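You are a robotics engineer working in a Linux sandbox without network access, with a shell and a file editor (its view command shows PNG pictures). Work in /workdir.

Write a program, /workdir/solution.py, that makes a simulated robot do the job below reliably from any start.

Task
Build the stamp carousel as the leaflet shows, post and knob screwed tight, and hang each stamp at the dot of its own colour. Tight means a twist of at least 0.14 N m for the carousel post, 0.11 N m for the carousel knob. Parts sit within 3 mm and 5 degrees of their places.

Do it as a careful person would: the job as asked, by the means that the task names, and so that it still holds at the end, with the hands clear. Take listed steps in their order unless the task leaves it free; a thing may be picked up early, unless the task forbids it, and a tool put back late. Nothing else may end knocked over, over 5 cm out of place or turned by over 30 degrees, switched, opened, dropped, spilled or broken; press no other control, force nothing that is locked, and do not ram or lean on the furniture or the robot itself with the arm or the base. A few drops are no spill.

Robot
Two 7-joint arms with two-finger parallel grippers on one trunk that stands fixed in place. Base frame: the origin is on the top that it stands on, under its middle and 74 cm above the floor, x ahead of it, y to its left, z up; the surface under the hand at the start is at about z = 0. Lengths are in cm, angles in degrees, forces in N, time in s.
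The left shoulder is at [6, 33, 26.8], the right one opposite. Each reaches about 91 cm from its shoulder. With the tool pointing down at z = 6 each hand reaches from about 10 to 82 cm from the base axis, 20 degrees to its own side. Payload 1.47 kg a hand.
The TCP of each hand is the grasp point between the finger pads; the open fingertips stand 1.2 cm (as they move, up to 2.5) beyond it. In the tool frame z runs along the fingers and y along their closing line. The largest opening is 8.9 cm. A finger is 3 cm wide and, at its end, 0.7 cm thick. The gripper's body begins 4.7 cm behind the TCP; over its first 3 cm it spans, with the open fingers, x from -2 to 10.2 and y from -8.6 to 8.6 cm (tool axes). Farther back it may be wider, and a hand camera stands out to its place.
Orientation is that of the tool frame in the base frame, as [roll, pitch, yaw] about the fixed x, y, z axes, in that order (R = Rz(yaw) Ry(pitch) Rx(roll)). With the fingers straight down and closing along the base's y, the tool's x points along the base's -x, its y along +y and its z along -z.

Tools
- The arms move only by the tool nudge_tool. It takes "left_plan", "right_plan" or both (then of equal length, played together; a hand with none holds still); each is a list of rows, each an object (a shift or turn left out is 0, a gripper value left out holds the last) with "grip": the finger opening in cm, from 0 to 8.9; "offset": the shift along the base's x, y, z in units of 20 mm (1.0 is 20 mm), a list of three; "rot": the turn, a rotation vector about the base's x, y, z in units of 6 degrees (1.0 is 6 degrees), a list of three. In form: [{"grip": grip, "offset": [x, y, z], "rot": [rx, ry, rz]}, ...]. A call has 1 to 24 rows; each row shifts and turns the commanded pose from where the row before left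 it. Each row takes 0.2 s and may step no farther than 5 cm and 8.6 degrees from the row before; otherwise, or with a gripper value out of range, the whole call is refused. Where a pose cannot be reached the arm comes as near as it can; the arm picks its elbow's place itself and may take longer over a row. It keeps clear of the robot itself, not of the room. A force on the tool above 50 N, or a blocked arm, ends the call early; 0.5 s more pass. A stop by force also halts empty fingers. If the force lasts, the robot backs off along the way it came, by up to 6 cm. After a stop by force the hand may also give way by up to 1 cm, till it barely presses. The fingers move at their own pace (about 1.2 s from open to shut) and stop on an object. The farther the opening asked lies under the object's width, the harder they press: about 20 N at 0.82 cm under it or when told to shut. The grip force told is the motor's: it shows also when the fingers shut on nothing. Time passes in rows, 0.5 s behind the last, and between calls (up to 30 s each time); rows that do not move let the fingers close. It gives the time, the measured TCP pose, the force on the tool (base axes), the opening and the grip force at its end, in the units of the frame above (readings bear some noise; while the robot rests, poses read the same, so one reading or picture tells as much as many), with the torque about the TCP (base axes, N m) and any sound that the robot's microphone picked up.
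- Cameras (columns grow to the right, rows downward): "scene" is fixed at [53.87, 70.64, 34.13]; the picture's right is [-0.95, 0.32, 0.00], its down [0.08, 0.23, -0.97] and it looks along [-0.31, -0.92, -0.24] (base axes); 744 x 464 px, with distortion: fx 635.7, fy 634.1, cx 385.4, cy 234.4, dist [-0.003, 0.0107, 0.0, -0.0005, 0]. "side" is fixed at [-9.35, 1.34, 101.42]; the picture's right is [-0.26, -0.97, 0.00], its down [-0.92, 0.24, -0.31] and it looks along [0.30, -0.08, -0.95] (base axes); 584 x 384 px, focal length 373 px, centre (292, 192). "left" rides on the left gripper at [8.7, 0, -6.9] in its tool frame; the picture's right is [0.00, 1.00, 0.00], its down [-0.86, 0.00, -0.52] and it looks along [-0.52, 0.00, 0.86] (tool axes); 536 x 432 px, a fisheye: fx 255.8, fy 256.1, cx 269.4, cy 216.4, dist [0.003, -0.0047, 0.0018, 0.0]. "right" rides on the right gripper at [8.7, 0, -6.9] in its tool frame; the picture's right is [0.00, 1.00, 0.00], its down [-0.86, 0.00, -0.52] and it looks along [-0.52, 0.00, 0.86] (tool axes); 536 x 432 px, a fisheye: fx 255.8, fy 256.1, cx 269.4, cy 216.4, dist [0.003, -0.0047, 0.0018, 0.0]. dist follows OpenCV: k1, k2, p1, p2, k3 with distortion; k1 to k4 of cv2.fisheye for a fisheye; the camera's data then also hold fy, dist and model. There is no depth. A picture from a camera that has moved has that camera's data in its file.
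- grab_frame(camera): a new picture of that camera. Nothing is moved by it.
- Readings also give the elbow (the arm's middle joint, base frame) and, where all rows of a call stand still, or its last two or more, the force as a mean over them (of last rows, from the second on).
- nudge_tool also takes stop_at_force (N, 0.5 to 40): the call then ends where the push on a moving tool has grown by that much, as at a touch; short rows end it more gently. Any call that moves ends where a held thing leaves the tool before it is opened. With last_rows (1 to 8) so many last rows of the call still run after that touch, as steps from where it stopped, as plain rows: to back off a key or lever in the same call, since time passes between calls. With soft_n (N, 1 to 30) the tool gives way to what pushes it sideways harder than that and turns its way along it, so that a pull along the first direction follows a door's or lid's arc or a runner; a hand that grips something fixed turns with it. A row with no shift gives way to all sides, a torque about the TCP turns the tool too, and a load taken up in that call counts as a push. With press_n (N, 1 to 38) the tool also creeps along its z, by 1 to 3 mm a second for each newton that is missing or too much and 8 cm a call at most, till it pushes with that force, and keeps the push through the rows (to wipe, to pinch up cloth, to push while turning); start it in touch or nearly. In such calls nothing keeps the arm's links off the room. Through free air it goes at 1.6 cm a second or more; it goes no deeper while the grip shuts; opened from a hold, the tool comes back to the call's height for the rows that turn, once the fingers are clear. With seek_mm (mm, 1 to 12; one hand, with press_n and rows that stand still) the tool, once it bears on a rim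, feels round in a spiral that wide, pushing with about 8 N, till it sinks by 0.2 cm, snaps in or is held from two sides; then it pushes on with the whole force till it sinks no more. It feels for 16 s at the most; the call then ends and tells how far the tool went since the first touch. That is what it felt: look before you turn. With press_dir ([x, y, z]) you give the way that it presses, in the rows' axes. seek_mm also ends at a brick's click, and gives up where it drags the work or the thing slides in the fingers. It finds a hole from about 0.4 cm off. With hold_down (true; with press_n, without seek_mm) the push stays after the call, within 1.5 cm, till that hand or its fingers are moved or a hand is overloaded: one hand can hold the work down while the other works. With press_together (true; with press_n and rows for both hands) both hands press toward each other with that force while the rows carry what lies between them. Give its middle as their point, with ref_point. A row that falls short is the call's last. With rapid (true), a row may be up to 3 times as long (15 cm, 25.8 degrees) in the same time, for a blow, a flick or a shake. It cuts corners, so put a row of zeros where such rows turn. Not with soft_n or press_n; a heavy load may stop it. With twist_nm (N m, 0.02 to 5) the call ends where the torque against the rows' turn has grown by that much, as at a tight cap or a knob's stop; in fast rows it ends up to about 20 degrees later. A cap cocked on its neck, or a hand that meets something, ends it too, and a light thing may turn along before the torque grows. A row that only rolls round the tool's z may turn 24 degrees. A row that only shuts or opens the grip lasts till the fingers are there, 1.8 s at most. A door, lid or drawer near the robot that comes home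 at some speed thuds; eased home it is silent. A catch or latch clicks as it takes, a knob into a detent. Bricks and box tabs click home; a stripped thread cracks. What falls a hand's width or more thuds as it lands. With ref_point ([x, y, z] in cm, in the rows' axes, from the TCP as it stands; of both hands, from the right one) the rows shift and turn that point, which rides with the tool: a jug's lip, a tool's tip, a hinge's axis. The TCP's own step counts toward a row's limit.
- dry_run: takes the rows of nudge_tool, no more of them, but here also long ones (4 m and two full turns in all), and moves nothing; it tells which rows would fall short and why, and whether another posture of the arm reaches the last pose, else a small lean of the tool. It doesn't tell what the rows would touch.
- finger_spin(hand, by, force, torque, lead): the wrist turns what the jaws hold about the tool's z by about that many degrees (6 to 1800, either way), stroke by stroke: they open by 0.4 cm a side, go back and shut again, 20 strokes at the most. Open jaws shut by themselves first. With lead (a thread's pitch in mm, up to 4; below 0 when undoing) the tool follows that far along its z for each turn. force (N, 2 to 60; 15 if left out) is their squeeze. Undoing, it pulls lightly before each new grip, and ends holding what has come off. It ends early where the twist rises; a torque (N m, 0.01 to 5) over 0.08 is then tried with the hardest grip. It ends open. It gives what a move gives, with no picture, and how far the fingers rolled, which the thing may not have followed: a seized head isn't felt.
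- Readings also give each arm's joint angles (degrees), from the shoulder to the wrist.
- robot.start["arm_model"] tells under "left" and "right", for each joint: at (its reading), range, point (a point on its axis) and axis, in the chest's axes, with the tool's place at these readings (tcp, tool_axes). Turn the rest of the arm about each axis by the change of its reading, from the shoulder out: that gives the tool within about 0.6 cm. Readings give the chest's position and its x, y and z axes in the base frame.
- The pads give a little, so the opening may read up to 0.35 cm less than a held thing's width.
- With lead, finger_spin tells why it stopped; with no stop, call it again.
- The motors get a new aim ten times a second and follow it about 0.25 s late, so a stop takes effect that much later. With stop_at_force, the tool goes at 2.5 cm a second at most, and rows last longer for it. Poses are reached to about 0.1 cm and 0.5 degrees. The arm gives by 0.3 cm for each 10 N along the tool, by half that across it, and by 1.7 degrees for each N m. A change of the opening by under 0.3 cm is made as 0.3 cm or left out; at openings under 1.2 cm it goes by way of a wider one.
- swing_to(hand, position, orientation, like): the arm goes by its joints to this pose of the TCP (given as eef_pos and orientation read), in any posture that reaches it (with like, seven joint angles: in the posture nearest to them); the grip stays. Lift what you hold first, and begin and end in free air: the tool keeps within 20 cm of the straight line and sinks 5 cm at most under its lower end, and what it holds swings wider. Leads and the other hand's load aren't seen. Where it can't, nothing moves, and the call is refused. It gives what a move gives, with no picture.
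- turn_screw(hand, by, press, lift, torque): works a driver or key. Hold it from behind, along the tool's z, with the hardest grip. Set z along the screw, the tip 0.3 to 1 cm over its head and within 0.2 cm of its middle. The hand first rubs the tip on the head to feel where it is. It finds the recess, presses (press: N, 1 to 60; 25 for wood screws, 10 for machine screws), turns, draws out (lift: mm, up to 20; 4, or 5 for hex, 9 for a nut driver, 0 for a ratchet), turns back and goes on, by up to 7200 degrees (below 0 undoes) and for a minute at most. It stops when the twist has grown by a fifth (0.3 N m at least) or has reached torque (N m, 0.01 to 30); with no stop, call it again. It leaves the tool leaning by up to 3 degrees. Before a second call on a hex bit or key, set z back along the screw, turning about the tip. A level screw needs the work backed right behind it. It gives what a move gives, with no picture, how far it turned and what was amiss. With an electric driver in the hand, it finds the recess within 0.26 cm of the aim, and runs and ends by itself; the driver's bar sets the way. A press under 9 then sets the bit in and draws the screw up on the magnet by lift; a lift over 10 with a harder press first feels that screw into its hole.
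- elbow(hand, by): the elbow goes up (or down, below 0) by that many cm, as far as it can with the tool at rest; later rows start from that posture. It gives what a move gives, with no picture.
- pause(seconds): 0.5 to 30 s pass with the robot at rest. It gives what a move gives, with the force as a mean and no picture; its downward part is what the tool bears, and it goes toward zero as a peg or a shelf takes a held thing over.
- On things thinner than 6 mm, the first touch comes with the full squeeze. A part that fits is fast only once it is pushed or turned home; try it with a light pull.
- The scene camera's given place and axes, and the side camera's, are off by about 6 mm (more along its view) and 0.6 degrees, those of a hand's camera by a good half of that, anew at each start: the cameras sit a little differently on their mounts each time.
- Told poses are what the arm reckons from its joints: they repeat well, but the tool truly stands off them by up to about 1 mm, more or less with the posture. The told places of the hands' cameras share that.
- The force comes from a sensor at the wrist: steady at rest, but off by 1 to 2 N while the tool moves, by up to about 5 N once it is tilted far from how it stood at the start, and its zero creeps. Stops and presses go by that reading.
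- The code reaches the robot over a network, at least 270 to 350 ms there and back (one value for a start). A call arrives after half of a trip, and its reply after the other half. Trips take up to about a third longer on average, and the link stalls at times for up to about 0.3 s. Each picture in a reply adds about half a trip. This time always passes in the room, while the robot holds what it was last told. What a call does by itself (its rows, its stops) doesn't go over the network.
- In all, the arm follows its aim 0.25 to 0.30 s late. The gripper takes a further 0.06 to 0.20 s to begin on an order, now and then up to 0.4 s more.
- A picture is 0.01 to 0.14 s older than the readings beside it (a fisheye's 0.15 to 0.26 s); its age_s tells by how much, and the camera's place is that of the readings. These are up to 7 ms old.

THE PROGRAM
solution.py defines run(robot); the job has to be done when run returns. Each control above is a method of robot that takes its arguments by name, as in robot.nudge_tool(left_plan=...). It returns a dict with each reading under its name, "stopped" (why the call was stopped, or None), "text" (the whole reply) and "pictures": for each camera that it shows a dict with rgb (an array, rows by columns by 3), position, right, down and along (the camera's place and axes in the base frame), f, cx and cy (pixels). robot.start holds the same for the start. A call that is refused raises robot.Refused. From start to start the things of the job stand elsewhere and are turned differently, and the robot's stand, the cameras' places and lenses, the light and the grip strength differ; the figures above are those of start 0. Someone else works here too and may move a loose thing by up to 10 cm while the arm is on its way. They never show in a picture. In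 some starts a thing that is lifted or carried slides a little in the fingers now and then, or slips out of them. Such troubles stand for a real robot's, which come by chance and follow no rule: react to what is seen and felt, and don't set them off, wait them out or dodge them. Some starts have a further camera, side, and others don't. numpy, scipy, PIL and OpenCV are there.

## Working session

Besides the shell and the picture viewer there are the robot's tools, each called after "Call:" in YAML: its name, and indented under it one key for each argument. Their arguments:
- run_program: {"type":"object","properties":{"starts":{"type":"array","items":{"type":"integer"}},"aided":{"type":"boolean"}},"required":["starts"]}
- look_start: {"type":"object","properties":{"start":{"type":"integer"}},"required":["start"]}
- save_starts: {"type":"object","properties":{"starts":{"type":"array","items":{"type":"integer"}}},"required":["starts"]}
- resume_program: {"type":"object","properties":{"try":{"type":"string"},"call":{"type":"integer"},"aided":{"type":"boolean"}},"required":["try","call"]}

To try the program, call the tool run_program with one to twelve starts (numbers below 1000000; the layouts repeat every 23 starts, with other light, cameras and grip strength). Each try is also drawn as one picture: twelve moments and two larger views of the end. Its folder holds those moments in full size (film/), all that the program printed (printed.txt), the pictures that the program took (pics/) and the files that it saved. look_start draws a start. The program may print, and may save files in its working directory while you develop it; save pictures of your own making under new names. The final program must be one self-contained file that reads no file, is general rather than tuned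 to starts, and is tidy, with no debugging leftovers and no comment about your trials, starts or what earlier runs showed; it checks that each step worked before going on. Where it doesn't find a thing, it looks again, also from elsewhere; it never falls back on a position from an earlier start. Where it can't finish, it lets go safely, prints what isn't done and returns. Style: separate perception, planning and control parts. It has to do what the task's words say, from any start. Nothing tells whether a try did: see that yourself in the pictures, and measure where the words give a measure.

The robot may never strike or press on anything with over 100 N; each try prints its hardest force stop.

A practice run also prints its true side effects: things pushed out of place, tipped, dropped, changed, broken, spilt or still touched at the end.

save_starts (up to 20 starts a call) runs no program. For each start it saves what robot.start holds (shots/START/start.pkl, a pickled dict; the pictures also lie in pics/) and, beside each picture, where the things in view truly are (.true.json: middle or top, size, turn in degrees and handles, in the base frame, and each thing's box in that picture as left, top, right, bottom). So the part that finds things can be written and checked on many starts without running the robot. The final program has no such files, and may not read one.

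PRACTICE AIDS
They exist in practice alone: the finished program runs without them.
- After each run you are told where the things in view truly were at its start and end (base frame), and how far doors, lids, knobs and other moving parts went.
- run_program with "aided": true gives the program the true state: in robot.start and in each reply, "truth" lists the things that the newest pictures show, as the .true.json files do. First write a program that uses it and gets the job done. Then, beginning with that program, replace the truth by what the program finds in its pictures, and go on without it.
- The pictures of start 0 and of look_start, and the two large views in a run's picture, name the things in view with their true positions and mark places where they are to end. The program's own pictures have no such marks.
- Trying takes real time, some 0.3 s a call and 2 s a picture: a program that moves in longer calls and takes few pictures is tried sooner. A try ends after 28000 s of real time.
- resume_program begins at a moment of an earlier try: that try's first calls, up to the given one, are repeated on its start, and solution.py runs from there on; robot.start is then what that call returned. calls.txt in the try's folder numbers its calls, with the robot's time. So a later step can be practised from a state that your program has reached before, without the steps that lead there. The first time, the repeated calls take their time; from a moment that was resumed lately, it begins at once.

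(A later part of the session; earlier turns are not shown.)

Call:
run_program:
  starts: [89,93,94,95,96,97,99,103,111,112]
  aided: false

```text
start 89: the program ran to its end; ended at 1980 s after 842 calls; force stops 0; side effects: none; picture: runs/047_start89/film.png
truly, at the start (base frame, cm): carousel foot middle [33.7, -29.3, 1.4], turned -82.0 degrees; spacer tube middle [44.8, -27.9, 3.1], turned 72.0 degrees; large fork disc middle [41.1, -10.6, 1.1], turned -81.0 degrees; black knob stamp middle [28.0, -10.2, 3.4], turned -136.0 degrees; yellow knob stamp middle [10.4, -5.8, 3.4], turned 105.0 degrees; blue knob stamp middle [29.5, -41.7, 3.4], turned 170.0 degrees; orange knob stamp middle [19.9, -26.4, 3.4], turned 10.0 degrees; white knob stamp middle [19.9, -59.2, 3.4], turned 35.0 degrees; green knob stamp middle [30.6, -55.6, 3.4], turned 147.0 degrees; purple knob stamp middle [15.0, -47.8, 3.4], turned -72.0 degrees; red knob stamp middle [16.3, -5.3, 3.4], turned -3.0 degrees; small fork disc middle [46.6, -51.6, 1.1], turned -121.0 degrees; pink knob stamp middle [23.0, -42.6, 3.1], turned -119.0 degrees; teal knob stamp middle [27.2, -20.1, 3.1], turned -53.0 degrees; brown knob stamp middle [34.2, -61.3, 3.1], turned 4.0 degrees; grey knob stamp middle [4.4, -20.6, 3.1], turned 69.0 degrees
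truly, at the end (base frame, cm): carousel foot middle [33.7, -29.3, 1.4], turned -82.0 degrees; spacer tube middle [33.8, -29.3, 12.9], turned 73.0 degrees; large fork disc middle [33.8, -29.3, 8.7], turned -79.0 degrees; black knob stamp middle [27.4, -30.5, 6.7], turned -79.0 degrees; yellow knob stamp middle [30.2, -34.7, 6.7], turned -34.0 degrees; blue knob stamp middle [35.1, -35.6, 6.7], turned 9.0 degrees; orange knob stamp middle [39.2, -32.9, 6.7], turned 55.0 degrees; white knob stamp middle [40.1, -28.0, 6.7], turned 102.0 degrees; green knob stamp middle [37.4, -23.8, 6.7], turned 146.0 degrees; purple knob stamp middle [32.5, -22.8, 6.7], turned -170.0 degrees; red knob stamp middle [28.3, -25.6, 6.7], turned -124.0 degrees; small fork disc middle [33.8, -29.3, 17.1], turned -80.0 degrees; pink knob stamp middle [29.3, -30.1, 15.4], turned -78.0 degrees; teal knob stamp middle [34.6, -33.6, 15.4], turned 9.0 degrees; brown knob stamp middle [38.2, -28.5, 15.4], turned 101.0 degrees; grey knob stamp middle [33.1, -24.8, 15.4], turned -168.0 degrees
Trying to hang the white stamp: the white stamp hangs off its place.
Trying to hang the black stamp: the black stamp met something on its way in.
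Trying to hang the black stamp: the arm has no free way there.
Trying to hang the black stamp: the part slipped out of the fingers.
Trying to hang the red stamp: the part slipped out of the fingers.
Trying to hang the red stamp: the arm has no free way there.
Trying to hang the yellow stamp: the arm has no free way there.
The carousel is built and all stamps hang.

start 93: the program ran to its end; ended at 1509 s after 638 calls; force stops 0; side effects: none; picture: runs/047_start93/film.png
truly, at the start (base frame, cm): carousel foot middle [31.1, -3.7, 1.4], turned -89.0 degrees; spacer tube middle [43.9, -8.7, 3.1], turned 58.0 degrees; large fork disc middle [40.5, 18.1, 1.1], turned -93.0 degrees; black knob stamp middle [27.9, 16.6, 3.4], turned -80.0 degrees; yellow knob stamp middle [16.9, 21.1, 3.4], turned 117.0 degrees; blue knob stamp middle [23.1, -15.9, 3.4], turned -93.0 degrees; orange knob stamp middle [14.7, -3.5, 3.4], turned -25.0 degrees; white knob stamp middle [6.5, -22.9, 3.4], turned 131.0 degrees; green knob stamp middle [29.0, -14.3, 3.4], turned -79.0 degrees; purple knob stamp middle [15.1, -10.8, 3.4], turned -44.0 degrees; red knob stamp middle [22.6, 24.9, 3.4], turned 76.0 degrees; small fork disc middle [44.6, -22.7, 1.1], turned 94.0 degrees; pink knob stamp middle [32.8, -20.5, 3.1], turned 123.0 degrees; teal knob stamp middle [17.6, 4.1, 3.1], turned -54.0 degrees; brown knob stamp middle [21.8, -29.2, 3.1], turned -129.0 degrees; grey knob stamp middle [9.7, 9.7, 3.1], turned -51.0 degrees
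truly, at the end (base frame, cm): carousel foot middle [31.1, -3.7, 1.4], turned -89.0 degrees; spacer tube middle [31.0, -3.6, 12.9], turned 39.0 degrees; large fork disc middle [31.1, -3.6, 8.7], turned -60.0 degrees; black knob stamp middle [25.6, -6.9, 6.7], turned -60.0 degrees; yellow knob stamp middle [29.5, -9.9, 6.7], turned -15.0 degrees; blue knob stamp middle [34.4, -9.2, 6.7], turned 31.0 degrees; orange knob stamp middle [37.4, -5.3, 6.7], turned 75.0 degrees; white knob stamp middle [36.7, -0.4, 6.7], turned 120.0 degrees; green knob stamp middle [32.9, 2.7, 6.7], turned 165.0 degrees; purple knob stamp middle [27.9, 2.0, 6.7], turned -152.0 degrees; red knob stamp middle [24.9, -1.9, 6.7], turned -104.0 degrees; small fork disc middle [31.0, -3.7, 17.1], turned -59.0 degrees; pink knob stamp middle [27.2, -5.9, 15.4], turned -61.0 degrees; teal knob stamp middle [33.4, -7.5, 15.4], turned 28.0 degrees; brown knob stamp middle [34.9, -1.5, 15.4], turned 120.0 degrees; grey knob stamp middle [28.7, 0.3, 15.4], turned -150.0 degrees
Trying to hang the white stamp: the white stamp hangs off its place.
The carousel is built and all stamps hang.

start 94: the program ran to its end; ended at 1726 s after 755 calls; force stops 0; side effects: none; picture: runs/047_start94/film.png
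truly, at the start (base frame, cm): carousel foot middle [32.8, -4.4, 1.4], turned -90.0 degrees; spacer tube middle [14.2, -14.6, 3.1], turned 59.0 degrees; large fork disc middle [40.4, 12.7, 1.1], turned -93.0 degrees; black knob stamp middle [25.2, 15.8, 3.4], turned 174.0 degrees; yellow knob stamp middle [18.9, 18.3, 3.4], turned -107.0 degrees; blue knob stamp middle [27.5, -17.7, 3.4], turned 95.0 degrees; orange knob stamp middle [8.9, 10.4, 3.4], turned -27.0 degrees; white knob stamp middle [25.5, -36.7, 3.4], turned 162.0 degrees; green knob stamp middle [19.8, -11.9, 3.4], turned -61.0 degrees; purple knob stamp middle [6.4, -13.9, 3.4], turned -131.0 degrees; red knob stamp middle [25.3, 22.7, 3.4], turned -116.0 degrees; small fork disc middle [38.8, -21.9, 1.1], turned -92.0 degrees; pink knob stamp middle [18.7, -25.4, 3.1], turned -69.0 degrees; teal knob stamp middle [27.1, 9.6, 3.1], turned -121.0 degrees; brown knob stamp middle [33.9, -33.5, 3.1], turned -78.0 degrees; grey knob stamp middle [5.2, 16.1, 3.1], turned -159.0 degrees
truly, at the end (base frame, cm): carousel foot middle [32.8, -4.4, 1.4], turned -91.0 degrees; spacer tube middle [32.8, -4.4, 12.9], turned 86.0 degrees; large fork disc middle [32.7, -4.4, 8.7], turned -60.0 degrees; black knob stamp middle [27.1, -7.6, 6.7], turned -60.0 degrees; yellow knob stamp middle [31.1, -10.6, 6.7], turned -15.0 degrees; blue knob stamp middle [36.1, -10.1, 6.7], turned 30.0 degrees; orange knob stamp middle [39.2, -6.1, 6.7], turned 78.0 degrees; white knob stamp middle [38.3, -1.1, 6.7], turned 121.0 degrees; green knob stamp middle [34.4, 1.9, 6.7], turned 165.0 degrees; purple knob stamp middle [29.4, 1.3, 6.7], turned -150.0 degrees; red knob stamp middle [26.5, -2.7, 6.7], turned -105.0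 degrees; small fork disc middle [32.8, -4.4, 17.1], turned -61.0 degrees; pink knob stamp middle [29.0, -6.6, 15.4], turned -60.0 degrees; teal knob stamp middle [34.9, -8.3, 15.4], turned 28.0 degrees; brown knob stamp middle [36.9, -2.2, 15.4], turned 119.0 degrees; grey knob stamp middle [30.6, -0.3, 15.4], turned -150.0 degrees
Trying to hang the purple stamp: the arm has no free way there.
Trying to hang the red stamp: the part slipped out of the fingers.
The carousel is built and all stamps hang.

start 95: the program ran to its end; ended at 2399 s after 985 calls; force stops 0; side effects: none; picture: runs/047_start95/film.png
truly, at the start (base frame, cm): carousel foot middle [33.7, -24.8, 1.4], turned -95.0 degrees; spacer tube middle [45.3, -28.1, 4.3], turned -122.0 degrees; large fork disc middle [43.4, -5.6, 1.1], turned -91.0 degrees; black knob stamp middle [26.1, -4.4, 3.4], turned -16.0 degrees; yellow knob stamp middle [14.4, 3.9, 3.4], turned 28.0 degrees; blue knob stamp middle [28.8, -35.9, 3.4], turned -87.0 degrees; orange knob stamp middle [17.3, -18.9, 3.4], turned 129.0 degrees; white knob stamp middle [4.8, -45.2, 3.4], turned -10.0 degrees; green knob stamp middle [21.2, -42.9, 3.4], turned -76.0 degrees; purple knob stamp middle [21.1, -35.4, 3.4], turned 32.0 degrees; red knob stamp middle [23.7, 5.3, 3.4], turned 114.0 degrees; small fork disc middle [44.3, -42.2, 1.1], turned -111.0 degrees; pink knob stamp middle [24.1, -54.0, 3.1], turned 72.0 degrees; teal knob stamp middle [26.7, -14.1, 3.1], turned -103.0 degrees; brown knob stamp middle [29.0, -43.3, 3.1], turned 55.0 degrees; grey knob stamp middle [8.6, -20.7, 3.1], turned 148.0 degrees
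truly, at the end (base frame, cm): carousel foot middle [33.7, -24.8, 1.4], turned -96.0 degrees; spacer tube middle [33.7, -24.8, 12.9], turned -149.0 degrees; large fork disc middle [33.7, -24.8, 8.7], turned -101.0 degrees; black knob stamp middle [27.4, -23.6, 6.7], turned -101.0 degrees; yellow knob stamp middle [28.3, -28.3, 6.7], turned -57.0 degrees; blue knob stamp middle [32.4, -31.3, 6.7], turned -10.0 degrees; orange knob stamp middle [37.4, -30.2, 6.7], turned 33.0 degrees; white knob stamp middle [40.1, -26.0, 6.7], turned 78.0 degrees; green knob stamp middle [39.0, -21.1, 6.7], turned 123.0 degrees; purple knob stamp middle [34.9, -18.3, 6.7], turned 169.0 degrees; red knob stamp middle [30.0, -19.3, 6.7], turned -147.0 degrees; small fork disc middle [33.7, -24.8, 17.1], turned -101.0 degrees; pink knob stamp middle [29.2, -23.8, 15.4], turned -101.0 degrees; teal knob stamp middle [32.8, -29.2, 15.4], turned -11.0 degrees; brown knob stamp middle [38.2, -25.7, 15.4], turned 79.0 degrees; grey knob stamp middle [34.6, -20.4, 15.4], turned 172.0 degrees
Trying to screw the post tight: the post does not take the twist.
Trying to hang the white stamp: the arm has no free way there.
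Trying to put the knob on: the knob does not go down to its seat.
The carousel is built and all stamps hang.

start 96: the program ran to its end; ended at 1469 s after 618 calls; force stops 0; side effects: none; picture: runs/047_start96/film.png
truly, at the start (base frame, cm): carousel foot middle [36.6, -21.4, 1.4], turned 12.0 degrees; spacer tube middle [17.5, -31.2, 3.1], turned 65.0 degrees; large fork disc middle [38.7, -0.2, 1.1], turned 179.0 degrees; black knob stamp middle [26.5, -1.7, 3.4], turned -72.0 degrees; yellow knob stamp middle [13.8, -0.6, 3.4], turned 74.0 degrees; blue knob stamp middle [26.9, -37.8, 3.4], turned -27.0 degrees; orange knob stamp middle [9.5, -13.8, 3.4], turned 153.0 degrees; white knob stamp middle [27.5, -57.3, 3.4], turned -77.0 degrees; green knob stamp middle [28.9, -44.1, 3.4], turned 163.0 degrees; purple knob stamp middle [15.2, -41.3, 3.4], turned -72.0 degrees; red knob stamp middle [24.4, 4.7, 3.4], turned -111.0 degrees; small fork disc middle [43.7, -36.9, 1.1], turned -92.0 degrees; pink knob stamp middle [26.9, -49.5, 3.1], turned -10.0 degrees; teal knob stamp middle [19.2, -13.9, 3.1], turned 159.0 degrees; brown knob stamp middle [42.0, -50.2, 3.1], turned -92.0 degrees; grey knob stamp middle [24.6, -10.5, 3.1], turned 115.0 degrees
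truly, at the end (base frame, cm): carousel foot middle [36.6, -21.4, 1.4], turned 7.0 degrees; spacer tube middle [36.5, -21.5, 12.9], turned 17.0 degrees; large fork disc middle [36.6, -21.4, 8.7], turned 176.0 degrees; black knob stamp middle [36.9, -15.0, 6.7], turned 176.0 degrees; yellow knob stamp middle [32.2, -16.5, 6.7], turned -140.0 degrees; blue knob stamp middle [30.1, -21.0, 6.7], turned -93.0 degrees; orange knob stamp middle [31.7, -25.8, 6.7], turned -49.0 degrees; white knob stamp middle [36.1, -27.8, 6.7], turned -3.0 degrees; green knob stamp middle [41.0, -26.4, 6.7], turned 40.0 degrees; purple knob stamp middle [43.0, -21.8, 6.7], turned 87.0 degrees; red knob stamp middle [41.4, -17.1, 6.7], turned 131.0 degrees; small fork disc middle [36.5, -21.5, 17.1], turned 176.0 degrees; pink knob stamp middle [36.8, -17.1, 15.4], turned 175.0 degrees; teal knob stamp middle [32.0, -21.2, 15.4], turned -95.0 degrees; brown knob stamp middle [36.3, -25.9, 15.4], turned -4.0 degrees; grey knob stamp middle [41.1, -21.9, 15.4], turned 86.0 degrees
The carousel is built and all stamps hang.

start 97: the program ran to its end; ended at 1445 s after 602 calls; force stops 0; side effects: none; picture: runs/047_start97/film.png
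truly, at the start (base frame, cm): carousel foot middle [35.4, -10.0, 1.4], turned -102.0 degrees; spacer tube middle [46.0, -33.9, 3.1], turned -142.0 degrees; large fork disc middle [41.8, 10.8, 1.1], turned -95.0 degrees; black knob stamp middle [18.0, 3.6, 3.4], turned 9.0 degrees; yellow knob stamp middle [25.4, 11.1, 3.4], turned -150.0 degrees; blue knob stamp middle [22.7, -9.8, 3.4], turned -77.0 degrees; orange knob stamp middle [24.2, 0.9, 3.4], turned 177.0 degrees; white knob stamp middle [28.1, -44.0, 3.4], turned -156.0 degrees; green knob stamp middle [29.6, -27.6, 3.4], turned -94.0 degrees; purple knob stamp middle [22.2, -23.6, 3.4], turned -21.0 degrees; red knob stamp middle [19.2, 20.5, 3.4], turned 53.0 degrees; small fork disc middle [41.4, -24.8, 1.1], turned -90.0 degrees; pink knob stamp middle [28.6, -34.1, 3.1], turned -178.0 degrees; teal knob stamp middle [19.6, -4.3, 3.1], turned -16.0 degrees; brown knob stamp middle [22.5, -39.6, 3.1], turned -86.0 degrees; grey knob stamp middle [12.4, 7.1, 3.1], turned 162.0 degrees
truly, at the end (base frame, cm): carousel foot middle [35.4, -10.0, 1.4], turned -102.0 degrees; spacer tube middle [35.4, -10.0, 12.9], turned -126.0 degrees; large fork disc middle [35.4, -10.0, 8.7], turned -105.0 degrees; black knob stamp middle [29.2, -8.3, 6.7], turned -105.0 degrees; yellow knob stamp middle [29.8, -13.3, 6.7], turned -61.0 degrees; blue knob stamp middle [33.6, -16.4, 6.7], turned -15.0 degrees; orange knob stamp middle [38.6, -15.8, 6.7], turned 30.0 degrees; white knob stamp middle [41.7, -11.8, 6.7], turned 76.0 degrees; green knob stamp middle [40.9, -6.8, 6.7], turned 120.0 degrees; purple knob stamp middle [37.0, -3.8, 6.7], turned 164.0 degrees; red knob stamp middle [32.2, -4.4, 6.7],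 turned -152.0 degrees; small fork disc middle [35.4, -10.0, 17.1], turned -105.0 degrees; pink knob stamp middle [31.0, -8.9, 15.4], turned -106.0 degrees; teal knob stamp middle [34.3, -14.4, 15.4], turned -15.0 degrees; brown knob stamp middle [39.8, -11.2, 15.4], turned 75.0 degrees; grey knob stamp middle [36.6, -5.5, 15.4], turned 165.0 degrees
The carousel is built and all stamps hang.

start 99: the program ran to its end; ended at 1659 s after 721 calls; force stops 0; side effects: none; picture: runs/047_start99/film.png
truly, at the start (base frame, cm): carousel foot middle [31.1, -24.7, 1.4], turned -91.0 degrees; spacer tube middle [21.1, -16.9, 3.1], turned 14.0 degrees; large fork disc middle [41.5, -4.0, 1.1], turned -93.0 degrees; black knob stamp middle [27.7, -1.8, 3.4], turned -116.0 degrees; yellow knob stamp middle [10.9, 0.5, 3.4], turned -98.0 degrees; blue knob stamp middle [30.4, -34.5, 3.4], turned -92.0 degrees; orange knob stamp middle [8.9, -21.4, 3.4], turned -154.0 degrees; white knob stamp middle [11.1, -45.5, 3.4], turned -83.0 degrees; green knob stamp middle [27.7, -46.4, 3.4], turned -84.0 degrees; purple knob stamp middle [21.7, -35.3, 3.4], turned 61.0 degrees; red knob stamp middle [19.3, -4.9, 3.4], turned -82.0 degrees; small fork disc middle [40.1, -43.5, 1.1], turned 1.0 degrees; pink knob stamp middle [25.5, -40.9, 3.1], turned 7.0 degrees; teal knob stamp middle [16.5, -15.0, 3.1], turned 31.0 degrees; brown knob stamp middle [21.0, -50.9, 3.1], turned -116.0 degrees; grey knob stamp middle [28.4, 4.4, 3.1], turned 40.0 degrees
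truly, at the end (base frame, cm): carousel foot middle [31.1, -24.7, 1.4], turned -92.0 degrees; spacer tube middle [31.1, -24.7, 12.9], turned -11.0 degrees; large fork disc middle [31.1, -24.7, 8.7], turned -82.0 degrees; black knob stamp middle [24.7, -25.7, 6.7], turned -84.0 degrees; yellow knob stamp middle [27.4, -29.9, 6.7], turned -37.0 degrees; blue knob stamp middle [32.2, -31.2, 6.7], turned 9.0 degrees; orange knob stamp middle [36.3, -28.5, 6.7], turned 53.0 degrees; white knob stamp middle [37.5, -23.7, 6.7], turned 99.0 degrees; green knob stamp middle [35.0, -19.5, 6.7], turned 143.0 degrees; purple knob stamp middle [30.3, -18.3, 6.7], turned -172.0 degrees; red knob stamp middle [25.9, -20.9, 6.7], turned -127.0 degrees; small fork disc middle [31.1, -24.7, 17.1], turned -82.0 degrees; pink knob stamp middle [26.7, -25.3, 15.4], turned -82.0 degrees; teal knob stamp middle [31.7, -29.2, 15.4], turned 8.0 degrees; brown knob stamp middle [35.6, -24.1, 15.4], turned 99.0 degrees; grey knob stamp middle [30.5, -20.2, 15.4], turned -173.0 degrees
Trying to hang the orange stamp: the orange stamp hangs off its place.
Trying to hang the yellow stamp: the arm has no free way there.
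Trying to hang the yellow stamp: the yellow stamp does not go down into its fork.
Trying to hang the pink stamp: the arm has no free way there.
The carousel is built and all stamps hang.

start 103: the program ran to its end; ended at 1679 s after 703 calls; force stops 0; side effects: none; picture: runs/047_start103/film.png
truly, at the start (base frame, cm): carousel foot middle [28.8, -32.9, 1.4], turned -95.0 degrees; spacer tube middle [24.6, -42.8, 3.1], turned 116.0 degrees; large fork disc middle [41.8, -13.8, 1.1], turned -91.0 degrees; black knob stamp middle [27.0, -7.8, 3.4], turned -162.0 degrees; yellow knob stamp middle [14.0, -18.5, 3.4], turned -93.0 degrees; blue knob stamp middle [39.6, -43.7, 3.4], turned -71.0 degrees; orange knob stamp middle [13.7, -24.4, 3.4], turned 109.0 degrees; white knob stamp middle [7.3, -55.7, 3.4], turned 70.0 degrees; green knob stamp middle [26.7, -57.1, 3.4], turned -59.0 degrees; purple knob stamp middle [13.1, -42.1, 3.4], turned -41.0 degrees; red knob stamp middle [42.6, -0.7, 3.4], turned -59.0 degrees; small fork disc middle [43.9, -57.6, 1.1], turned 72.0 degrees; pink knob stamp middle [19.4, -48.8, 3.1], turned -170.0 degrees; teal knob stamp middle [28.1, -21.5, 3.1], turned -79.0 degrees; brown knob stamp middle [24.6, -63.5, 3.1], turned 163.0 degrees; grey knob stamp middle [24.4, -14.3, 3.1], turned -113.0 degrees
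truly, at the end (base frame, cm): carousel foot middle [28.8, -32.9, 1.4], turned -95.0 degrees; spacer tube middle [28.8, -32.9, 12.9], turned 79.0 degrees; large fork disc middle [28.8, -32.9, 8.7], turned -81.0 degrees; black knob stamp middle [22.4, -34.0, 6.7], turned -81.0 degrees; yellow knob stamp middle [25.0, -38.2, 6.7], turned -36.0 degrees; blue knob stamp middle [29.8, -39.3, 6.7], turned 8.0 degrees; orange knob stamp middle [34.0, -36.7, 6.7], turned 55.0 degrees; white knob stamp middle [35.2, -31.9, 6.7], turned 98.0 degrees; green knob stamp middle [32.6, -27.7, 6.7], turned 144.0 degrees; purple knob stamp middle [27.8, -26.5, 6.7], turned -170.0 degrees; red knob stamp middle [23.6, -29.1, 6.7], turned -126.0 degrees; small fork disc middle [28.8, -32.9, 17.1], turned -81.0 degrees; pink knob stamp middle [24.5, -33.6, 15.4], turned -82.0 degrees; teal knob stamp middle [29.5, -37.4, 15.4], turned 10.0 degrees; brown knob stamp middle [33.3, -32.2, 15.4], turned 100.0 degrees; grey knob stamp middle [28.1, -28.4, 15.4], turned -171.0 degrees
Trying to hang the yellow stamp: the arm has no free way there.
The carousel is built and all stamps hang.

start 111: the program ran to its end; ended at 1677 s after 696 calls; force stops 0; side effects: none; picture: runs/047_start111/film.png
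truly, at the start (base frame, cm): carousel foot middle [31.5, -24.8, 1.4], turned -83.0 degrees; spacer tube middle [49.9, -29.1, 3.1], turned -150.0 degrees; large fork disc middle [38.6, -3.9, 1.1], turned -85.0 degrees; black knob stamp middle [25.2, -7.2, 3.4], turned 93.0 degrees; yellow knob stamp middle [5.2, -9.1, 3.4], turned 33.0 degrees; blue knob stamp middle [33.0, -35.6, 3.4], turned 77.0 degrees; orange knob stamp middle [16.0, -29.2, 3.4], turned 138.0 degrees; white knob stamp middle [15.2, -45.7, 3.4], turned -143.0 degrees; green knob stamp middle [26.0, -48.1, 3.4], turned 124.0 degrees; purple knob stamp middle [27.5, -41.7, 3.4], turned -50.0 degrees; red knob stamp middle [11.1, -1.6, 3.4], turned -175.0 degrees; small fork disc middle [41.3, -47.0, 1.1], turned -5.0 degrees; pink knob stamp middle [21.1, -54.6, 3.1], turned 39.0 degrees; teal knob stamp middle [20.4, -17.2, 3.1], turned -59.0 degrees; brown knob stamp middle [39.1, -57.9, 3.1], turned -90.0 degrees; grey knob stamp middle [18.0, 1.1, 3.1], turned -162.0 degrees
truly, at the end (base frame, cm): carousel foot middle [31.5, -24.8, 1.4], turned -85.0 degrees; spacer tube middle [31.5, -24.8, 12.9], turned -150.0 degrees; large fork disc middle [31.5, -24.8, 8.7], turned -80.0 degrees; black knob stamp middle [25.1, -26.0, 6.7], turned -79.0 degrees; yellow knob stamp middle [27.8, -30.1, 6.7], turned -34.0 degrees; blue knob stamp middle [32.6, -31.3, 6.7], turned 10.0 degrees; orange knob stamp middle [36.8, -28.6, 6.7], turned 55.0 degrees; white knob stamp middle [37.9, -23.8, 6.7], turned 100.0 degrees; green knob stamp middle [35.3, -19.6, 6.7], turned 143.0 degrees; purple knob stamp middle [30.4, -18.5, 6.7], turned -170.0 degrees; red knob stamp middle [26.2, -21.2, 6.7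], turned -125.0 degrees; small fork disc middle [31.5, -24.8, 17.1], turned -80.0 degrees; pink knob stamp middle [27.1, -25.6, 15.4], turned -81.0 degrees; teal knob stamp middle [32.3, -29.2, 15.4], turned 9.0 degrees; brown knob stamp middle [36.0, -24.0, 15.4], turned 101.0 degrees; grey knob stamp middle [30.8, -20.3, 15.4], turned -172.0 degrees
Trying to hang the orange stamp: the arm has no free way there.
Trying to put the small disc on: the fingers did not find the small disc.
The carousel is built and all stamps hang.

start 112: the program ran to its end; ended at 1600 s after 653 calls; force stops 0; side effects: none; picture: runs/047_start112/film.png
truly, at the start (base frame, cm): carousel foot middle [33.7, -29.3, 1.4], turned -82.0 degrees; spacer tube middle [44.8, -27.9, 3.1], turned 72.0 degrees; large fork disc middle [41.1, -10.6, 1.1], turned -81.0 degrees; black knob stamp middle [28.0, -10.2, 3.4], turned -136.0 degrees; yellow knob stamp middle [10.4, -5.8, 3.4], turned 105.0 degrees; blue knob stamp middle [29.5, -41.7, 3.4], turned 170.0 degrees; orange knob stamp middle [19.9, -26.4, 3.4], turned 10.0 degrees; white knob stamp middle [19.9, -59.2, 3.4], turned 35.0 degrees; green knob stamp middle [30.6, -55.6, 3.4], turned 147.0 degrees; purple knob stamp middle [15.0, -47.8, 3.4], turned -72.0 degrees; red knob stamp middle [16.3, -5.3, 3.4], turned -3.0 degrees; small fork disc middle [46.6, -51.6, 1.1], turned -121.0 degrees; pink knob stamp middle [23.0, -42.6, 3.1], turned -119.0 degrees; teal knob stamp middle [27.2, -20.1, 3.1], turned -53.0 degrees; brown knob stamp middle [34.2, -61.3, 3.1], turned 4.0 degrees; grey knob stamp middle [4.4, -20.6, 3.1], turned 69.0 degrees
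truly, at the end (base frame, cm): carousel foot middle [33.7, -29.3, 1.4], turned -82.0 degrees; spacer tube middle [33.7, -29.3, 12.9], turned 87.0 degrees; large fork disc middle [33.7, -29.2, 8.7], turned -80.0 degrees; black knob stamp middle [27.2, -30.3, 6.7], turned -80.0 degrees; yellow knob stamp middle [30.0, -34.5, 6.7], turned -36.0 degrees; blue knob stamp middle [34.8, -35.6, 6.7], turned 10.0 degrees; orange knob stamp middle [38.9, -33.0, 6.7], turned 55.0 degrees; white knob stamp middle [40.0, -28.0, 6.7], turned 100.0 degrees; green knob stamp middle [37.5, -23.9, 6.7], turned 144.0 degrees; purple knob stamp middle [32.5, -22.9, 6.7], turned -171.0 degrees; red knob stamp middle [28.3, -25.4, 6.7], turned -126.0 degrees; small fork disc middle [33.7, -29.3, 17.1], turned -80.0 degrees; pink knob stamp middle [29.2, -29.9, 15.4], turned -80.0 degrees; teal knob stamp middle [34.4, -33.6, 15.4], turned 8.0 degrees; brown knob stamp middle [38.1, -28.6, 15.4], turned 99.0 degrees; grey knob stamp middle [33.0, -24.8, 15.4], turned -170.0 degrees
Trying to hang the grey stamp: the grey stamp hangs off its place.
The carousel is built and all stamps hang.
```

```bash
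cd /workdir && ls && ls runs 2>/dev/null | tail -5; cat dev/tr.sh; cat dev/build.py
```

```text
dev
pics
runs
shots
solution.py
src
start0
v
047_start94
047_start95
047_start96
047_start97
047_start99
#!/bin/bash
# tr.sh run start from-pattern [lines]
f=$(ls -d /workdir/runs/$(printf %03d $1)_start$2)/trace.txt
sed -n "/$3/,\$p" $f | sed 's/ heard None//; s/{"right joints allow.*//; s/ stamp//; s/  */ /g; s/ lab 0.00//; s/stopped (right hand): //' | cut -c1-${5:-170} | head -${4:-60}
import sys,glob
upto=[a for a in sys.argv[1:] if a.isdigit()]
extra=[a for a in sys.argv[1:] if not a.isdigit()]
parts=[f for f in sorted(glob.glob('/workdir/src/[0-9]*.py')) if not upto or int(f.split('/')[-1][:2])<=int(upto[0])]
text='\n\n'.join(open(f).read().rstrip()+'\n' for f in parts+extra)
compile(text,'solution.py','exec')
open('/workdir/solution.py','w').write(text); open('/workdir/dev/sol.py','w').write('\n\n'.join(open(f).read().rstrip()+'\n' for f in parts))
print(len(text.splitlines()),'lines')
```

```bash
cd /workdir && cat runs/047_start95/printed.txt | head -40; cat src/70_job.py
```

```text
Trying to screw the post tight: the post does not take the twist.
Trying to hang the white stamp: the arm has no free way there.
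Trying to put the knob on: the knob does not go down to its seat.
The carousel is built and all stamps hang.
# =============================================================================
# The job
# =============================================================================

# Where the survey looks: x, distance from the wall, and the side that the camera is on.
SURVEY = [(28, 40, 90), (40, 40, 180), (36, 62, 180), (28, 60, -90), (16, 62, 0), (16, 40, 0),
          (18, 18, 20), (28, 18, 90), (40, 18, 160)]
STAMP_ORDER = {LARGE_DISC: (0, 4, 2, 6, 1, 5, 3, 7), SMALL_DISC: (0, 2, 1, 3)}
LEAD = {POST: 1.25, KNOB: 1.0}
# Twists in N m: what counts as tight, how much more is put on, and how much the post's rod takes from the fingers.
TIGHT, RESERVE, ROD_TWIST = {POST: 0.14, KNOB: 0.11}, 0.045, 0.07
MOST_SPINS, WRENCH_STROKE = 30, 10.0
# Where a thread is felt for, from where it was seen: along the tool's x and along its closing line.
PROBES = [(0, 0), (0.25, 0), (-0.25, 0), (0, 0.2), (0, -0.2), (0.5, 0), (-0.5, 0), (0.25, 0.2), (-0.25, -0.2),
          (0.25, -0.2), (-0.25, 0.2), (0.75, 0), (-0.75, 0)]
# How near its place a stamp has to be seen, as a distance and an angle: when just hung, later, at the least,
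# and to be set right without taking it out.
WELL_PLACED, STILL_PLACED, TOLERANCE, IN_FORK = (0.175, 3.3), (0.21, 3.9), (0.3, 5.0), (1.5, 60.0)
ELBOW_ROOM = 12.5


class Builder:
    """Works through the leaflet with the right hand; the left one only fetches what the right can't get at."""
    ATTEMPTS = 8

    def __init__(self, robot):
        right, left = Arm(robot, "right"), Arm(robot, "left")
        self.bench = Bench(Room.around(right.spheres()))
        self.right, self.left = Hand(right, left, self.bench), Hand(left, right, self.bench)
        self.hand, self.tight, self.stale = self.left, set(), True

    @property
    def arm(self):
        return self.hand.arm

    # ---- The course of the job

    def build(self):
        self.bench.note_wall([self.right.look()])
        self.attempt("make room round the foot", self.make_room)
        self.fasten(POST)
        self.attempt("put the large disc on", self.stack, LARGE_DISC)
        self.fill(LARGE_DISC)
        self.attempt("put the spacer on", self.stack, SPACER)
        self.attempt("put the small disc on", self.stack, SMALL_DISC)
        self.fasten(KNOB)
        self.fill(LARGE_DISC, SMALL_DISC)

    def attempt(self, what, step, *arguments):
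        """Do a step, and after any trouble back out, take stock if need be, and try again, at times with a new grip."""
        for number in range(self.ATTEMPTS):
            try:
                self.work_with(self.right)
                if number in (2, 4, 6):
                    self.empty_hand()
                return step(*arguments)
            except Trouble as trouble:
                print(f"Trying to {what}: {trouble}.")
                self.stale |= isinstance(trouble, (Missing, Dropped))
                if isinstance(trouble, Hopeless):
                    break
        raise Trouble(f"could not {what}")

    def work_with(self, hand):
        """Make this the working hand; the other one is emptied and taken out of the way."""
        if hand is not self.hand:
            self.empty_hand()
            self.hand.park()
            self.hand = hand

    def fasten(self, shape):
        self.attempt(f"put the {shape.name} on", self.stack, shape)
        self.attempt(f"screw the {shape.name} tight", self.screw, shape)

    def fill(self, *discs):
        """Hang the stamps crosswise, so that the carousel stays in balance, till all are seen in place."""
        stamps = [disc.stamps[k] for disc in discs for k in STAMP_ORDER[disc]]
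        for limits in (STILL_PLACED, STILL_PLACED, STILL_PLACED, TOLERANCE):
            self.attempt("inspect the discs", self.inspect, discs)
            amiss = [stamp for stamp in stamps if not self.bench.sits_well(stamp, *limits)]
            if not amiss:
                return
            for stamp in amiss if limits is not TOLERANCE else ():
                with contextlib.suppress(Trouble):
                    self.attempt(f"hang the {stamp.name}", self.hang, stamp)
        raise Trouble("not all stamps would go to their places")

    def undone(self):
        missing = [shape for shape in SEAT if shape not in self.bench.mounted]
        missing += [stamp for stamp in DISC_OF if not self.bench.sits_well(stamp, *TOLERANCE)]
        return ([f"{shape.name} not in place" for shape in missing]
                + [f"{shape.name} not tight" for shape in TIGHT if shape not in self.tight])

    def finish(self):
        """Put down what the hand still holds, and take the hand away."""
        self.attempt("put a part down", self.empty_hand)
        self.attempt("take the hand away", self.right.park)

    # ---- Looking

    def survey(self, distance, aside):
        pictures = []
        for x, from_wall, side in SURVEY:
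            point = np.array([x, self.bench.room.walls[0].point[1] + from_wall, 0.0])
            try:
                pictures.append(self.hand.view(point, distance, [side + aside]))
            except NoWay:
                continue
            if not self.bench.calibrated and len(pictures) > 1:
                self.bench.note_wall(pictures)
        if len(pictures) < 3:
            raise NoWay("the camera can't be brought over the table")
        return pictures

    def take_stock(self):
        """Survey the table, and do it again from other sides while a part of the kit is not found."""
        pictures, held = [], self.hand.load and self.hand.load.shape
        for distance, aside in ((38, 0), (32, 90), (30, -90)):
            pictures += self.survey(distance, aside)
            self.bench.take_stock(pictures, held)
            if self.bench.is_complete(held):
                break
        self.stale = False

    def locate(self, shape):
        """Where the thing is. After a surprise the table is surveyed first."""
        if self.stale or not {shape, FOOT} <= set(self.bench.things):
            self.take_stock()
        for needed in (FOOT, shape):
            if needed not in self.bench.things:
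                raise Hopeless(f"the {needed.name} is nowhere to be seen")
        return self.bench.things[shape]

    def read_label(self, stamp):
        """Look at a stamp's faces till it is plain which one has the label."""
        for distance in (20, 24, 17):
            thing = self.locate(stamp)
            if thing.label < 0.3:
                sides = thing.pose.yaw + np.array([0, 180]) if abs(thing.pose.rot[2, 0]) < 0.7 else range(0, 360, 90)
                if not self.bench.refit(stamp, [self.hand.view(thing.pose(UP), distance, sides, -10)]):
                    self.miss([stamp])

    def check_place(self, shape, pictures):
        """Measure a part from near by, if need be from a second place, and look whether its neighbours are there."""
        if shape in self.bench.mounted:
            self.follow_carousel(pictures, DISC_OF.get(shape))
            there = shape not in DISC_OF or self.bench.refit_mounted(shape, pictures)
        else:
            there = self.bench.refit(shape, pictures) or self.bench.refit(shape, pictures + self.hand.peek())
        self.miss(self.bench.gone(pictures[0]) if there else [shape])

    def miss(self, shapes):
        for shape in shapes:
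            if self.bench.doubt(shape):
                raise Missing(f"the {shape.name} is no longer in its place")

    def follow_carousel(self, pictures, disc=None):
        """Bring the carousel's pose up to date from pictures taken near it."""
        refit = self.bench.refit_carousel
        if not (refit(pictures, disc) or refit(pictures + self.hand.peek(), disc)):
            raise Missing("the carousel is no longer in its place")

    def check_mounted(self, shape, pictures):
        """Measure a part on the carousel; if the pictures don't show it there, it is lost."""
        is_disc = shape in STAMP_ORDER
        if not is_disc:
            self.follow_carousel(pictures, DISC_OF.get(shape))
        if not (self.bench.refit_carousel(pictures, shape) if is_disc else self.bench.refit_mounted(shape, pictures)):
            self.bench.forget(shape)
            raise Missing(f"the {shape.name} is not on the carousel")

    def views_round(self, point, distance, sides, lean):
        """Pictures of a point from those of the sides that the camera can get to."""
        pictures = []
        for side in sides:
            with contextlib.suppress(NoWay):
                pictures.append(self.hand.view(point, distance, [side], lean))
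        return pictures

    def inspect(self, discs):
        """Look at the hanging stamps from all round."""
        self.empty_hand()
        middle = self.locate(FOOT).pose((0, 0, np.mean([SEAT[disc] for disc in discs]) - 1.5))
        pictures = self.views_round(middle, 23, range(0, 360, 60), -15)
        for disc in discs:
            self.follow_carousel(pictures, disc)
            for stamp in self.bench.mounted.intersection(disc.stamps):
                if not self.bench.refit_mounted(stamp, pictures):
                    self.bench.forget(stamp)

    # ---- Carrying

    def reach_for(self, shape, plan):
        """Bring the open hand over the thing and check its place. Returns the thing and the grasp."""
        for _ in range(3):
            before = self.locate(shape)
            self.hand.withdraw()
            grasp = self.hand.go(plan(before))
            self.check_place(shape, [self.hand.look()])
            if pose_distance(before.pose, self.bench.things[shape].pose) < 1.2:
                return self.bench.things[shape], grasp
        raise Trouble(f"the {shape.name} does not stay in its place")

    def pick(self, shape, routes, ease=0.0):
        """Take a part in a way that suits one of the routes that the function gives."""
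        def plan(thing):
            ways_clear = exits(thing, self.bench, self.hand.obstacles([shape]))
            for handle in thing.handles + (thing.shape.end_handles if ease and not thing.stands else []):
                planner = self.hand.planner(handle.width + handle.spare, [shape], ease=ease)
                yield from plan_pick(planner, thing, handle, ways_clear, self.free(shape, routes()), self.arm.joints)

        self.hand.take(*self.reach_for(shape, plan))

    def free(self, shape, routes):
        obstacles = self.hand.obstacles([shape, FOOT, *self.bench.mounted])
        return [route for route in routes if route_is_free(route, shape, obstacles)]

    def carry(self, routes, follow):
        """Bring the held part to the start of a route and measure it there. Returns the route."""
        hand, shape = self.hand, self.hand.load.shape
        for _ in range(3):
            self.locate(FOOT)
            hand.withdraw()
            planner, options = hand.planner(self.arm.gap + SPARE, ease=0.4), self.free(shape, routes())
            route = options[hand.go(plan_place(planner, shape, hand.load.pose, options, self.arm.joints))]
            start = self.arm.aim
            follow([hand.look()])
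            route = min(routes(), key=lambda other: pose_distance(other[-1], route[-1]))
            if pose_distance(tool_path(route, hand.load.pose, shape)[0], start) < 2.5:
                hand.way_out = [start]
                return route
        raise Trouble(f"the {shape.name} or its place does not keep still")

    def fetch(self, shape, routes, follow):
        """Get the part to the start of a route. If there is no way, prepare for a better grip."""
        if self.hand.load and self.hand.load.shape is not shape:
            self.empty_hand()
        try:
            if not self.hand.load:
                if shape in DISC_OF:
                    self.read_label(shape)
                self.pick(shape, routes)
            route = self.carry(routes, follow)
            if self.hand.load.support < SEEN:
                raise NoWay(f"the {shape.name} sits oddly in the fingers")
            return route
        except NoWay as trouble:
            if shape in DISC_OF and self.bench.sits_well(shape, *TOLERANCE):
                raise Hopeless(f"the {shape.name} can't be hung any better") from trouble
            self.set_aside(shape)
            self.make_room()
            raise

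    def set_aside(self, shape):
        """Move a part to a free spot of the table.

        If the hand has no way to it, its neighbours are moved first, and at last the left hand tries.
        """
        moved = self.move_to_free_spot(shape)
        if not moved and not self.hand.load:
            place = self.locate(shape).middle
            for neighbour in self.bench.neighbours(shape):
                moved = moved or self.move_to_free_spot(neighbour, [place]) and self.move_to_free_spot(shape)
        if not moved and not self.hand.load:
            self.work_with(self.left)
            moved = self.move_to_free_spot(shape)
            self.work_with(self.right)
        if not moved:
            raise Hopeless(f"the {shape.name} can't be moved to a free spot")

    def move_to_free_spot(self, shape, away_from=()):
        """Put a part down in the open, upright or else lying, and tell whether the hand had a way to."""
        hand = self.hand
        near = (hand.held() if hand.load else self.locate(shape)).middle * (1, 1, 0)
        ways = [([UPRIGHT], shape.radius), (shape.falls, shape.height / 2 + 1)]
        for ease, (rests, size) in itertools.product((0.0, 0.7), ways):
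            spots = free_spots(self.bench, hand.obstacles([shape]), near, max(size, 2.5), away_from)
            if rests is shape.falls:
                planner = self.right.planner(shape.handle.width + SPARE, [shape])
                spots = handy_spots(planner, spots, self.right.arm.joints) if ease == 0 else spots
            routes = functools.partial(table_routes, spots, shape, rests)
            with contextlib.suppress(NoWay):
                if not hand.load:
                    self.pick(shape, routes, ease)
                place = self.carry(routes, lambda pictures: self.miss(self.bench.gone(pictures[0])))[-1]
                if hand.bring(place.shifted((3.5 if is_held_endwise(hand.load) else 1.5) * UP), 0.5, 5.0):
                    raise Missing("the free spot is taken")
                hand.bring(place.shifted(-0.3 * UP), 0.08, 2.5)
                hand.release(hand.load.at(place))
                return True
        return False

    def empty_hand(self):
        if self.hand.load:
            self.set_aside(self.hand.load.shape)

    def make_room(self):
        """Move the parts that stand where the carousel and the hand will need the room."""
        self.empty_hand()
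        centre = self.locate(FOOT).pose.pos
        for shape in self.bench.loose():
            if shape not in (POST, LARGE_DISC) and norm((self.locate(shape).middle - centre)[:2]) < ELBOW_ROOM:
                self.set_aside(shape)

    # ---- The stack

    def stack(self, shape):
        """Put a part down over the stud or the post, as far as it goes without turning."""
        hand = self.hand
        self.locate(FOOT)
        if shape in self.bench.mounted:
            return
        _, entry, seat = self.fetch(shape, lambda: stack_routes(self.bench, shape), self.follow_carousel)
        self.arm.settle(entry @ hand.load.pose.inverse())
        hand.way_out.append(self.arm.aim)
        if not (self.catch_thread(shape) if shape in LEAD else self.slip_over(shape)):
            raise Trouble(f"the {shape.name} does not go down to its seat")
        hand.release(hand.load.at(seat), mounted=True)
        if shape not in LEAD:
            hand.withdraw()
            self.check_mounted(shape, [hand.look()])

    def slip_over(self, shape):
        """Lower a part along the post, slowly at its tip and at the end, and tell whether it came to its seat."""
        seat, before = SEAT[shape], np.inf
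        for _ in range(4):
            for height, step in ((TIP[shape] - 1.5, 0.12), (seat + 0.9, 0.4), (seat - 0.4, 0.1)):
                if self.hand.lower(height, step):
                    break
            height = self.hand.held().pose.pos[2]
            if height < seat + 0.3 or before - 0.1 < height < seat + 1.0:
                return True
            before = height
            self.arm.seek(6.0)
        return False

    def catch_thread(self, shape):
        """Set a part on its thread, at one place after another till it is felt to be caught."""
        entry, height = self.arm.aim, 0.0
        for offset in PROBES:
            self.arm.settle(entry.shifted(turn(UP, azimuth(entry.rot[:, 1]) - 90) @ (*offset, height)))
            bears = self.hand.lower(SEAT[shape] - 0.8, 0.08)
            if bears and self.hand.held().pose.pos[2] > TIP[shape] + 0.4:
                bears = self.hand.lower(SEAT[shape] - 0.8, 0.08)
            if bears and self.hand.is_caught():
                return True
            self.arm.move(self.arm.aim.shifted(1.3 * UP))
            height = self.arm.aim.pos[2] - entry.pos[2]
        return False

    def screw(self, shape):
        """Spin a part down its thread from above; what the rod can't take of the twist goes in by the collar."""
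        def from_above(thing):
            upright = [grasp for grasp in grasps(thing, shape.handle) if grasp.pose.tilt > 179]
            return self.plan_grip(thing, upright)

        centred = self.arm.aim.tilt > 177 and norm((self.arm.aim.pos - self.bench.seat(shape).pos)[:2]) < 0.25
        if self.stale or not (centred and self.hand.way_out):
            self.hand.close_on(*self.reach_for(shape, from_above))
            self.arm.open(shape.handle.width + SPARE)
        for _ in range(MOST_SPINS):
            seated, tight = self.arm.spin(LEAD[shape], ROD_TWIST if shape is POST else TIGHT[shape] + RESERVE)
            self.hand.way_out = [self.arm.aim.shifted(9.0 * UP)]
            if seated:
                break
        if not (tight and shape is KNOB):
            self.wrench(shape, COLLAR if shape is POST else shape.handle)
        self.tight.add(shape)

    def plan_grip(self, thing, candidates, onward=lambda grip: grip):
        """Choices for gripping a mounted part, such that the tool can go on to where the function says."""
        planner = self.hand.planner(candidates[0].opening, [thing.shape])
        paths = {grasp: grasp.path(thing) for grasp in candidates}
        options = [(grasp.cost, [*path, onward(path[-1])], grasp) for grasp, path in paths.items()]
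        return planner.choices(options, self.arm.joints)

    def wrench(self, shape, handle):
        """Turn a part clockwise, stroke by stroke, till it bears the wanted twist and some more."""
        def swept(grip):
            return grip.turned(turn(UP, -WRENCH_STROKE), self.bench.seat(shape).pos)

        self.hand.close_on(*self.reach_for(shape, lambda thing: self.plan_grip(thing, grasps(thing, handle), swept)))
        grip = self.arm.aim
        for reserve in np.linspace(RESERVE, RESERVE / 2, 8):
            self.arm.shut()
            self.arm.move(swept(grip))
            twist = self.arm.unload(handle.width + handle.spare, self.bench.seat(shape).pos)
            self.arm.move(grip)
            if twist >= TIGHT[shape] + reserve:
                return
        raise Trouble(f"the {shape.name} does not take the twist")

    # ---- The stamps

    def hang(self, stamp):
        """Slide a stamp into the fork with its colour, or set it right there, and check how it hangs."""
        self.locate(FOOT)
        if self.bench.sits_well(stamp, *WELL_PLACED):
            return
        if not (self.bench.sits_well(stamp, *IN_FORK) and self.straighten(stamp)):
            self.slide(self.fetch(stamp, lambda: hanging_routes(self.bench, stamp),
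                                  lambda pictures: self.follow_carousel(pictures, DISC_OF[stamp])))
        self.hand.withdraw()
        pictures, seat = [self.hand.look()], self.bench.seat(stamp)
        self.follow_carousel(pictures, DISC_OF[stamp])
        if not (self.bench.refit_mounted(stamp, pictures) and self.bench.sits_well(stamp, *WELL_PLACED)):
            pictures += self.views_round(seat(3 * UP), 17, (seat.yaw - 35, seat.yaw + 35), -15)
            self.check_mounted(stamp, pictures)
        if not self.bench.sits_well(stamp, *WELL_PLACED):
            raise Trouble(f"the {stamp.name} hangs off its place")

    def straighten(self, stamp):
        """Lift a stamp just off its fork and set it down right. Tells whether the hand had a way to."""
        def place():
            return hanging_routes(self.bench, stamp)[0][-1]

        def plan(thing):
            motion = place().shifted(lift) @ thing.pose.inverse()
            for handle in thing.handles:
                yield from self.plan_grip(thing, grasps(thing, handle), lambda grip: motion @ grip)

        hand, lift = self.hand, 0.4 * UP
        self.empty_hand()
        try:
            thing, grasp = self.reach_for(stamp, plan)
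        except NoWay:
            return False
        hand.take(thing, replace(grasp, exit=(lift,)))
        hand.way_out = grasp.approach(thing)[:1]
        hand.bring(place().shifted(lift), 0.2, 3.5)
        hand.bring(place(), 0.1, 3.5)
        hand.release(hand.load.at(place()), mounted=True)
        return True

    def slide(self, route):
        """Take the held stamp along the route, feeling for anything in the way, and leave it at its end."""
        hand = self.hand
        for pose in route[1:-1]:
            if pose_distance(pose @ hand.load.pose.inverse(), self.arm.aim) > 0.05:
                hand.way_out.append(self.arm.aim)
                if hand.bring(pose, 0.4, 3.5) and hand.bring(pose, 0.2, 3.5):
                    raise Trouble(f"the {hand.load.shape.name} met something on its way in")
        for step in (0.2, 0.1):
            if not hand.bring(route[-1], step, 3.5) or hand.held().pose.pos[2] < route[-1].pos[2] + 0.5 - step:
                return hand.release(hand.load.at(route[-1]), mounted=True)
        raise Trouble(f"the {hand.load.shape.name} does not go down into its fork")


def run(robot):
    builder = Builder(robot)
    for part in (builder.build, builder.finish):
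        try:
            part()
        except Trouble as trouble:
            print(f"Stopping: {trouble}.")
    undone = builder.undone()
    print("Not done: " + ", ".join(undone) + "." if undone else "The carousel is built and all stamps hang.")
```

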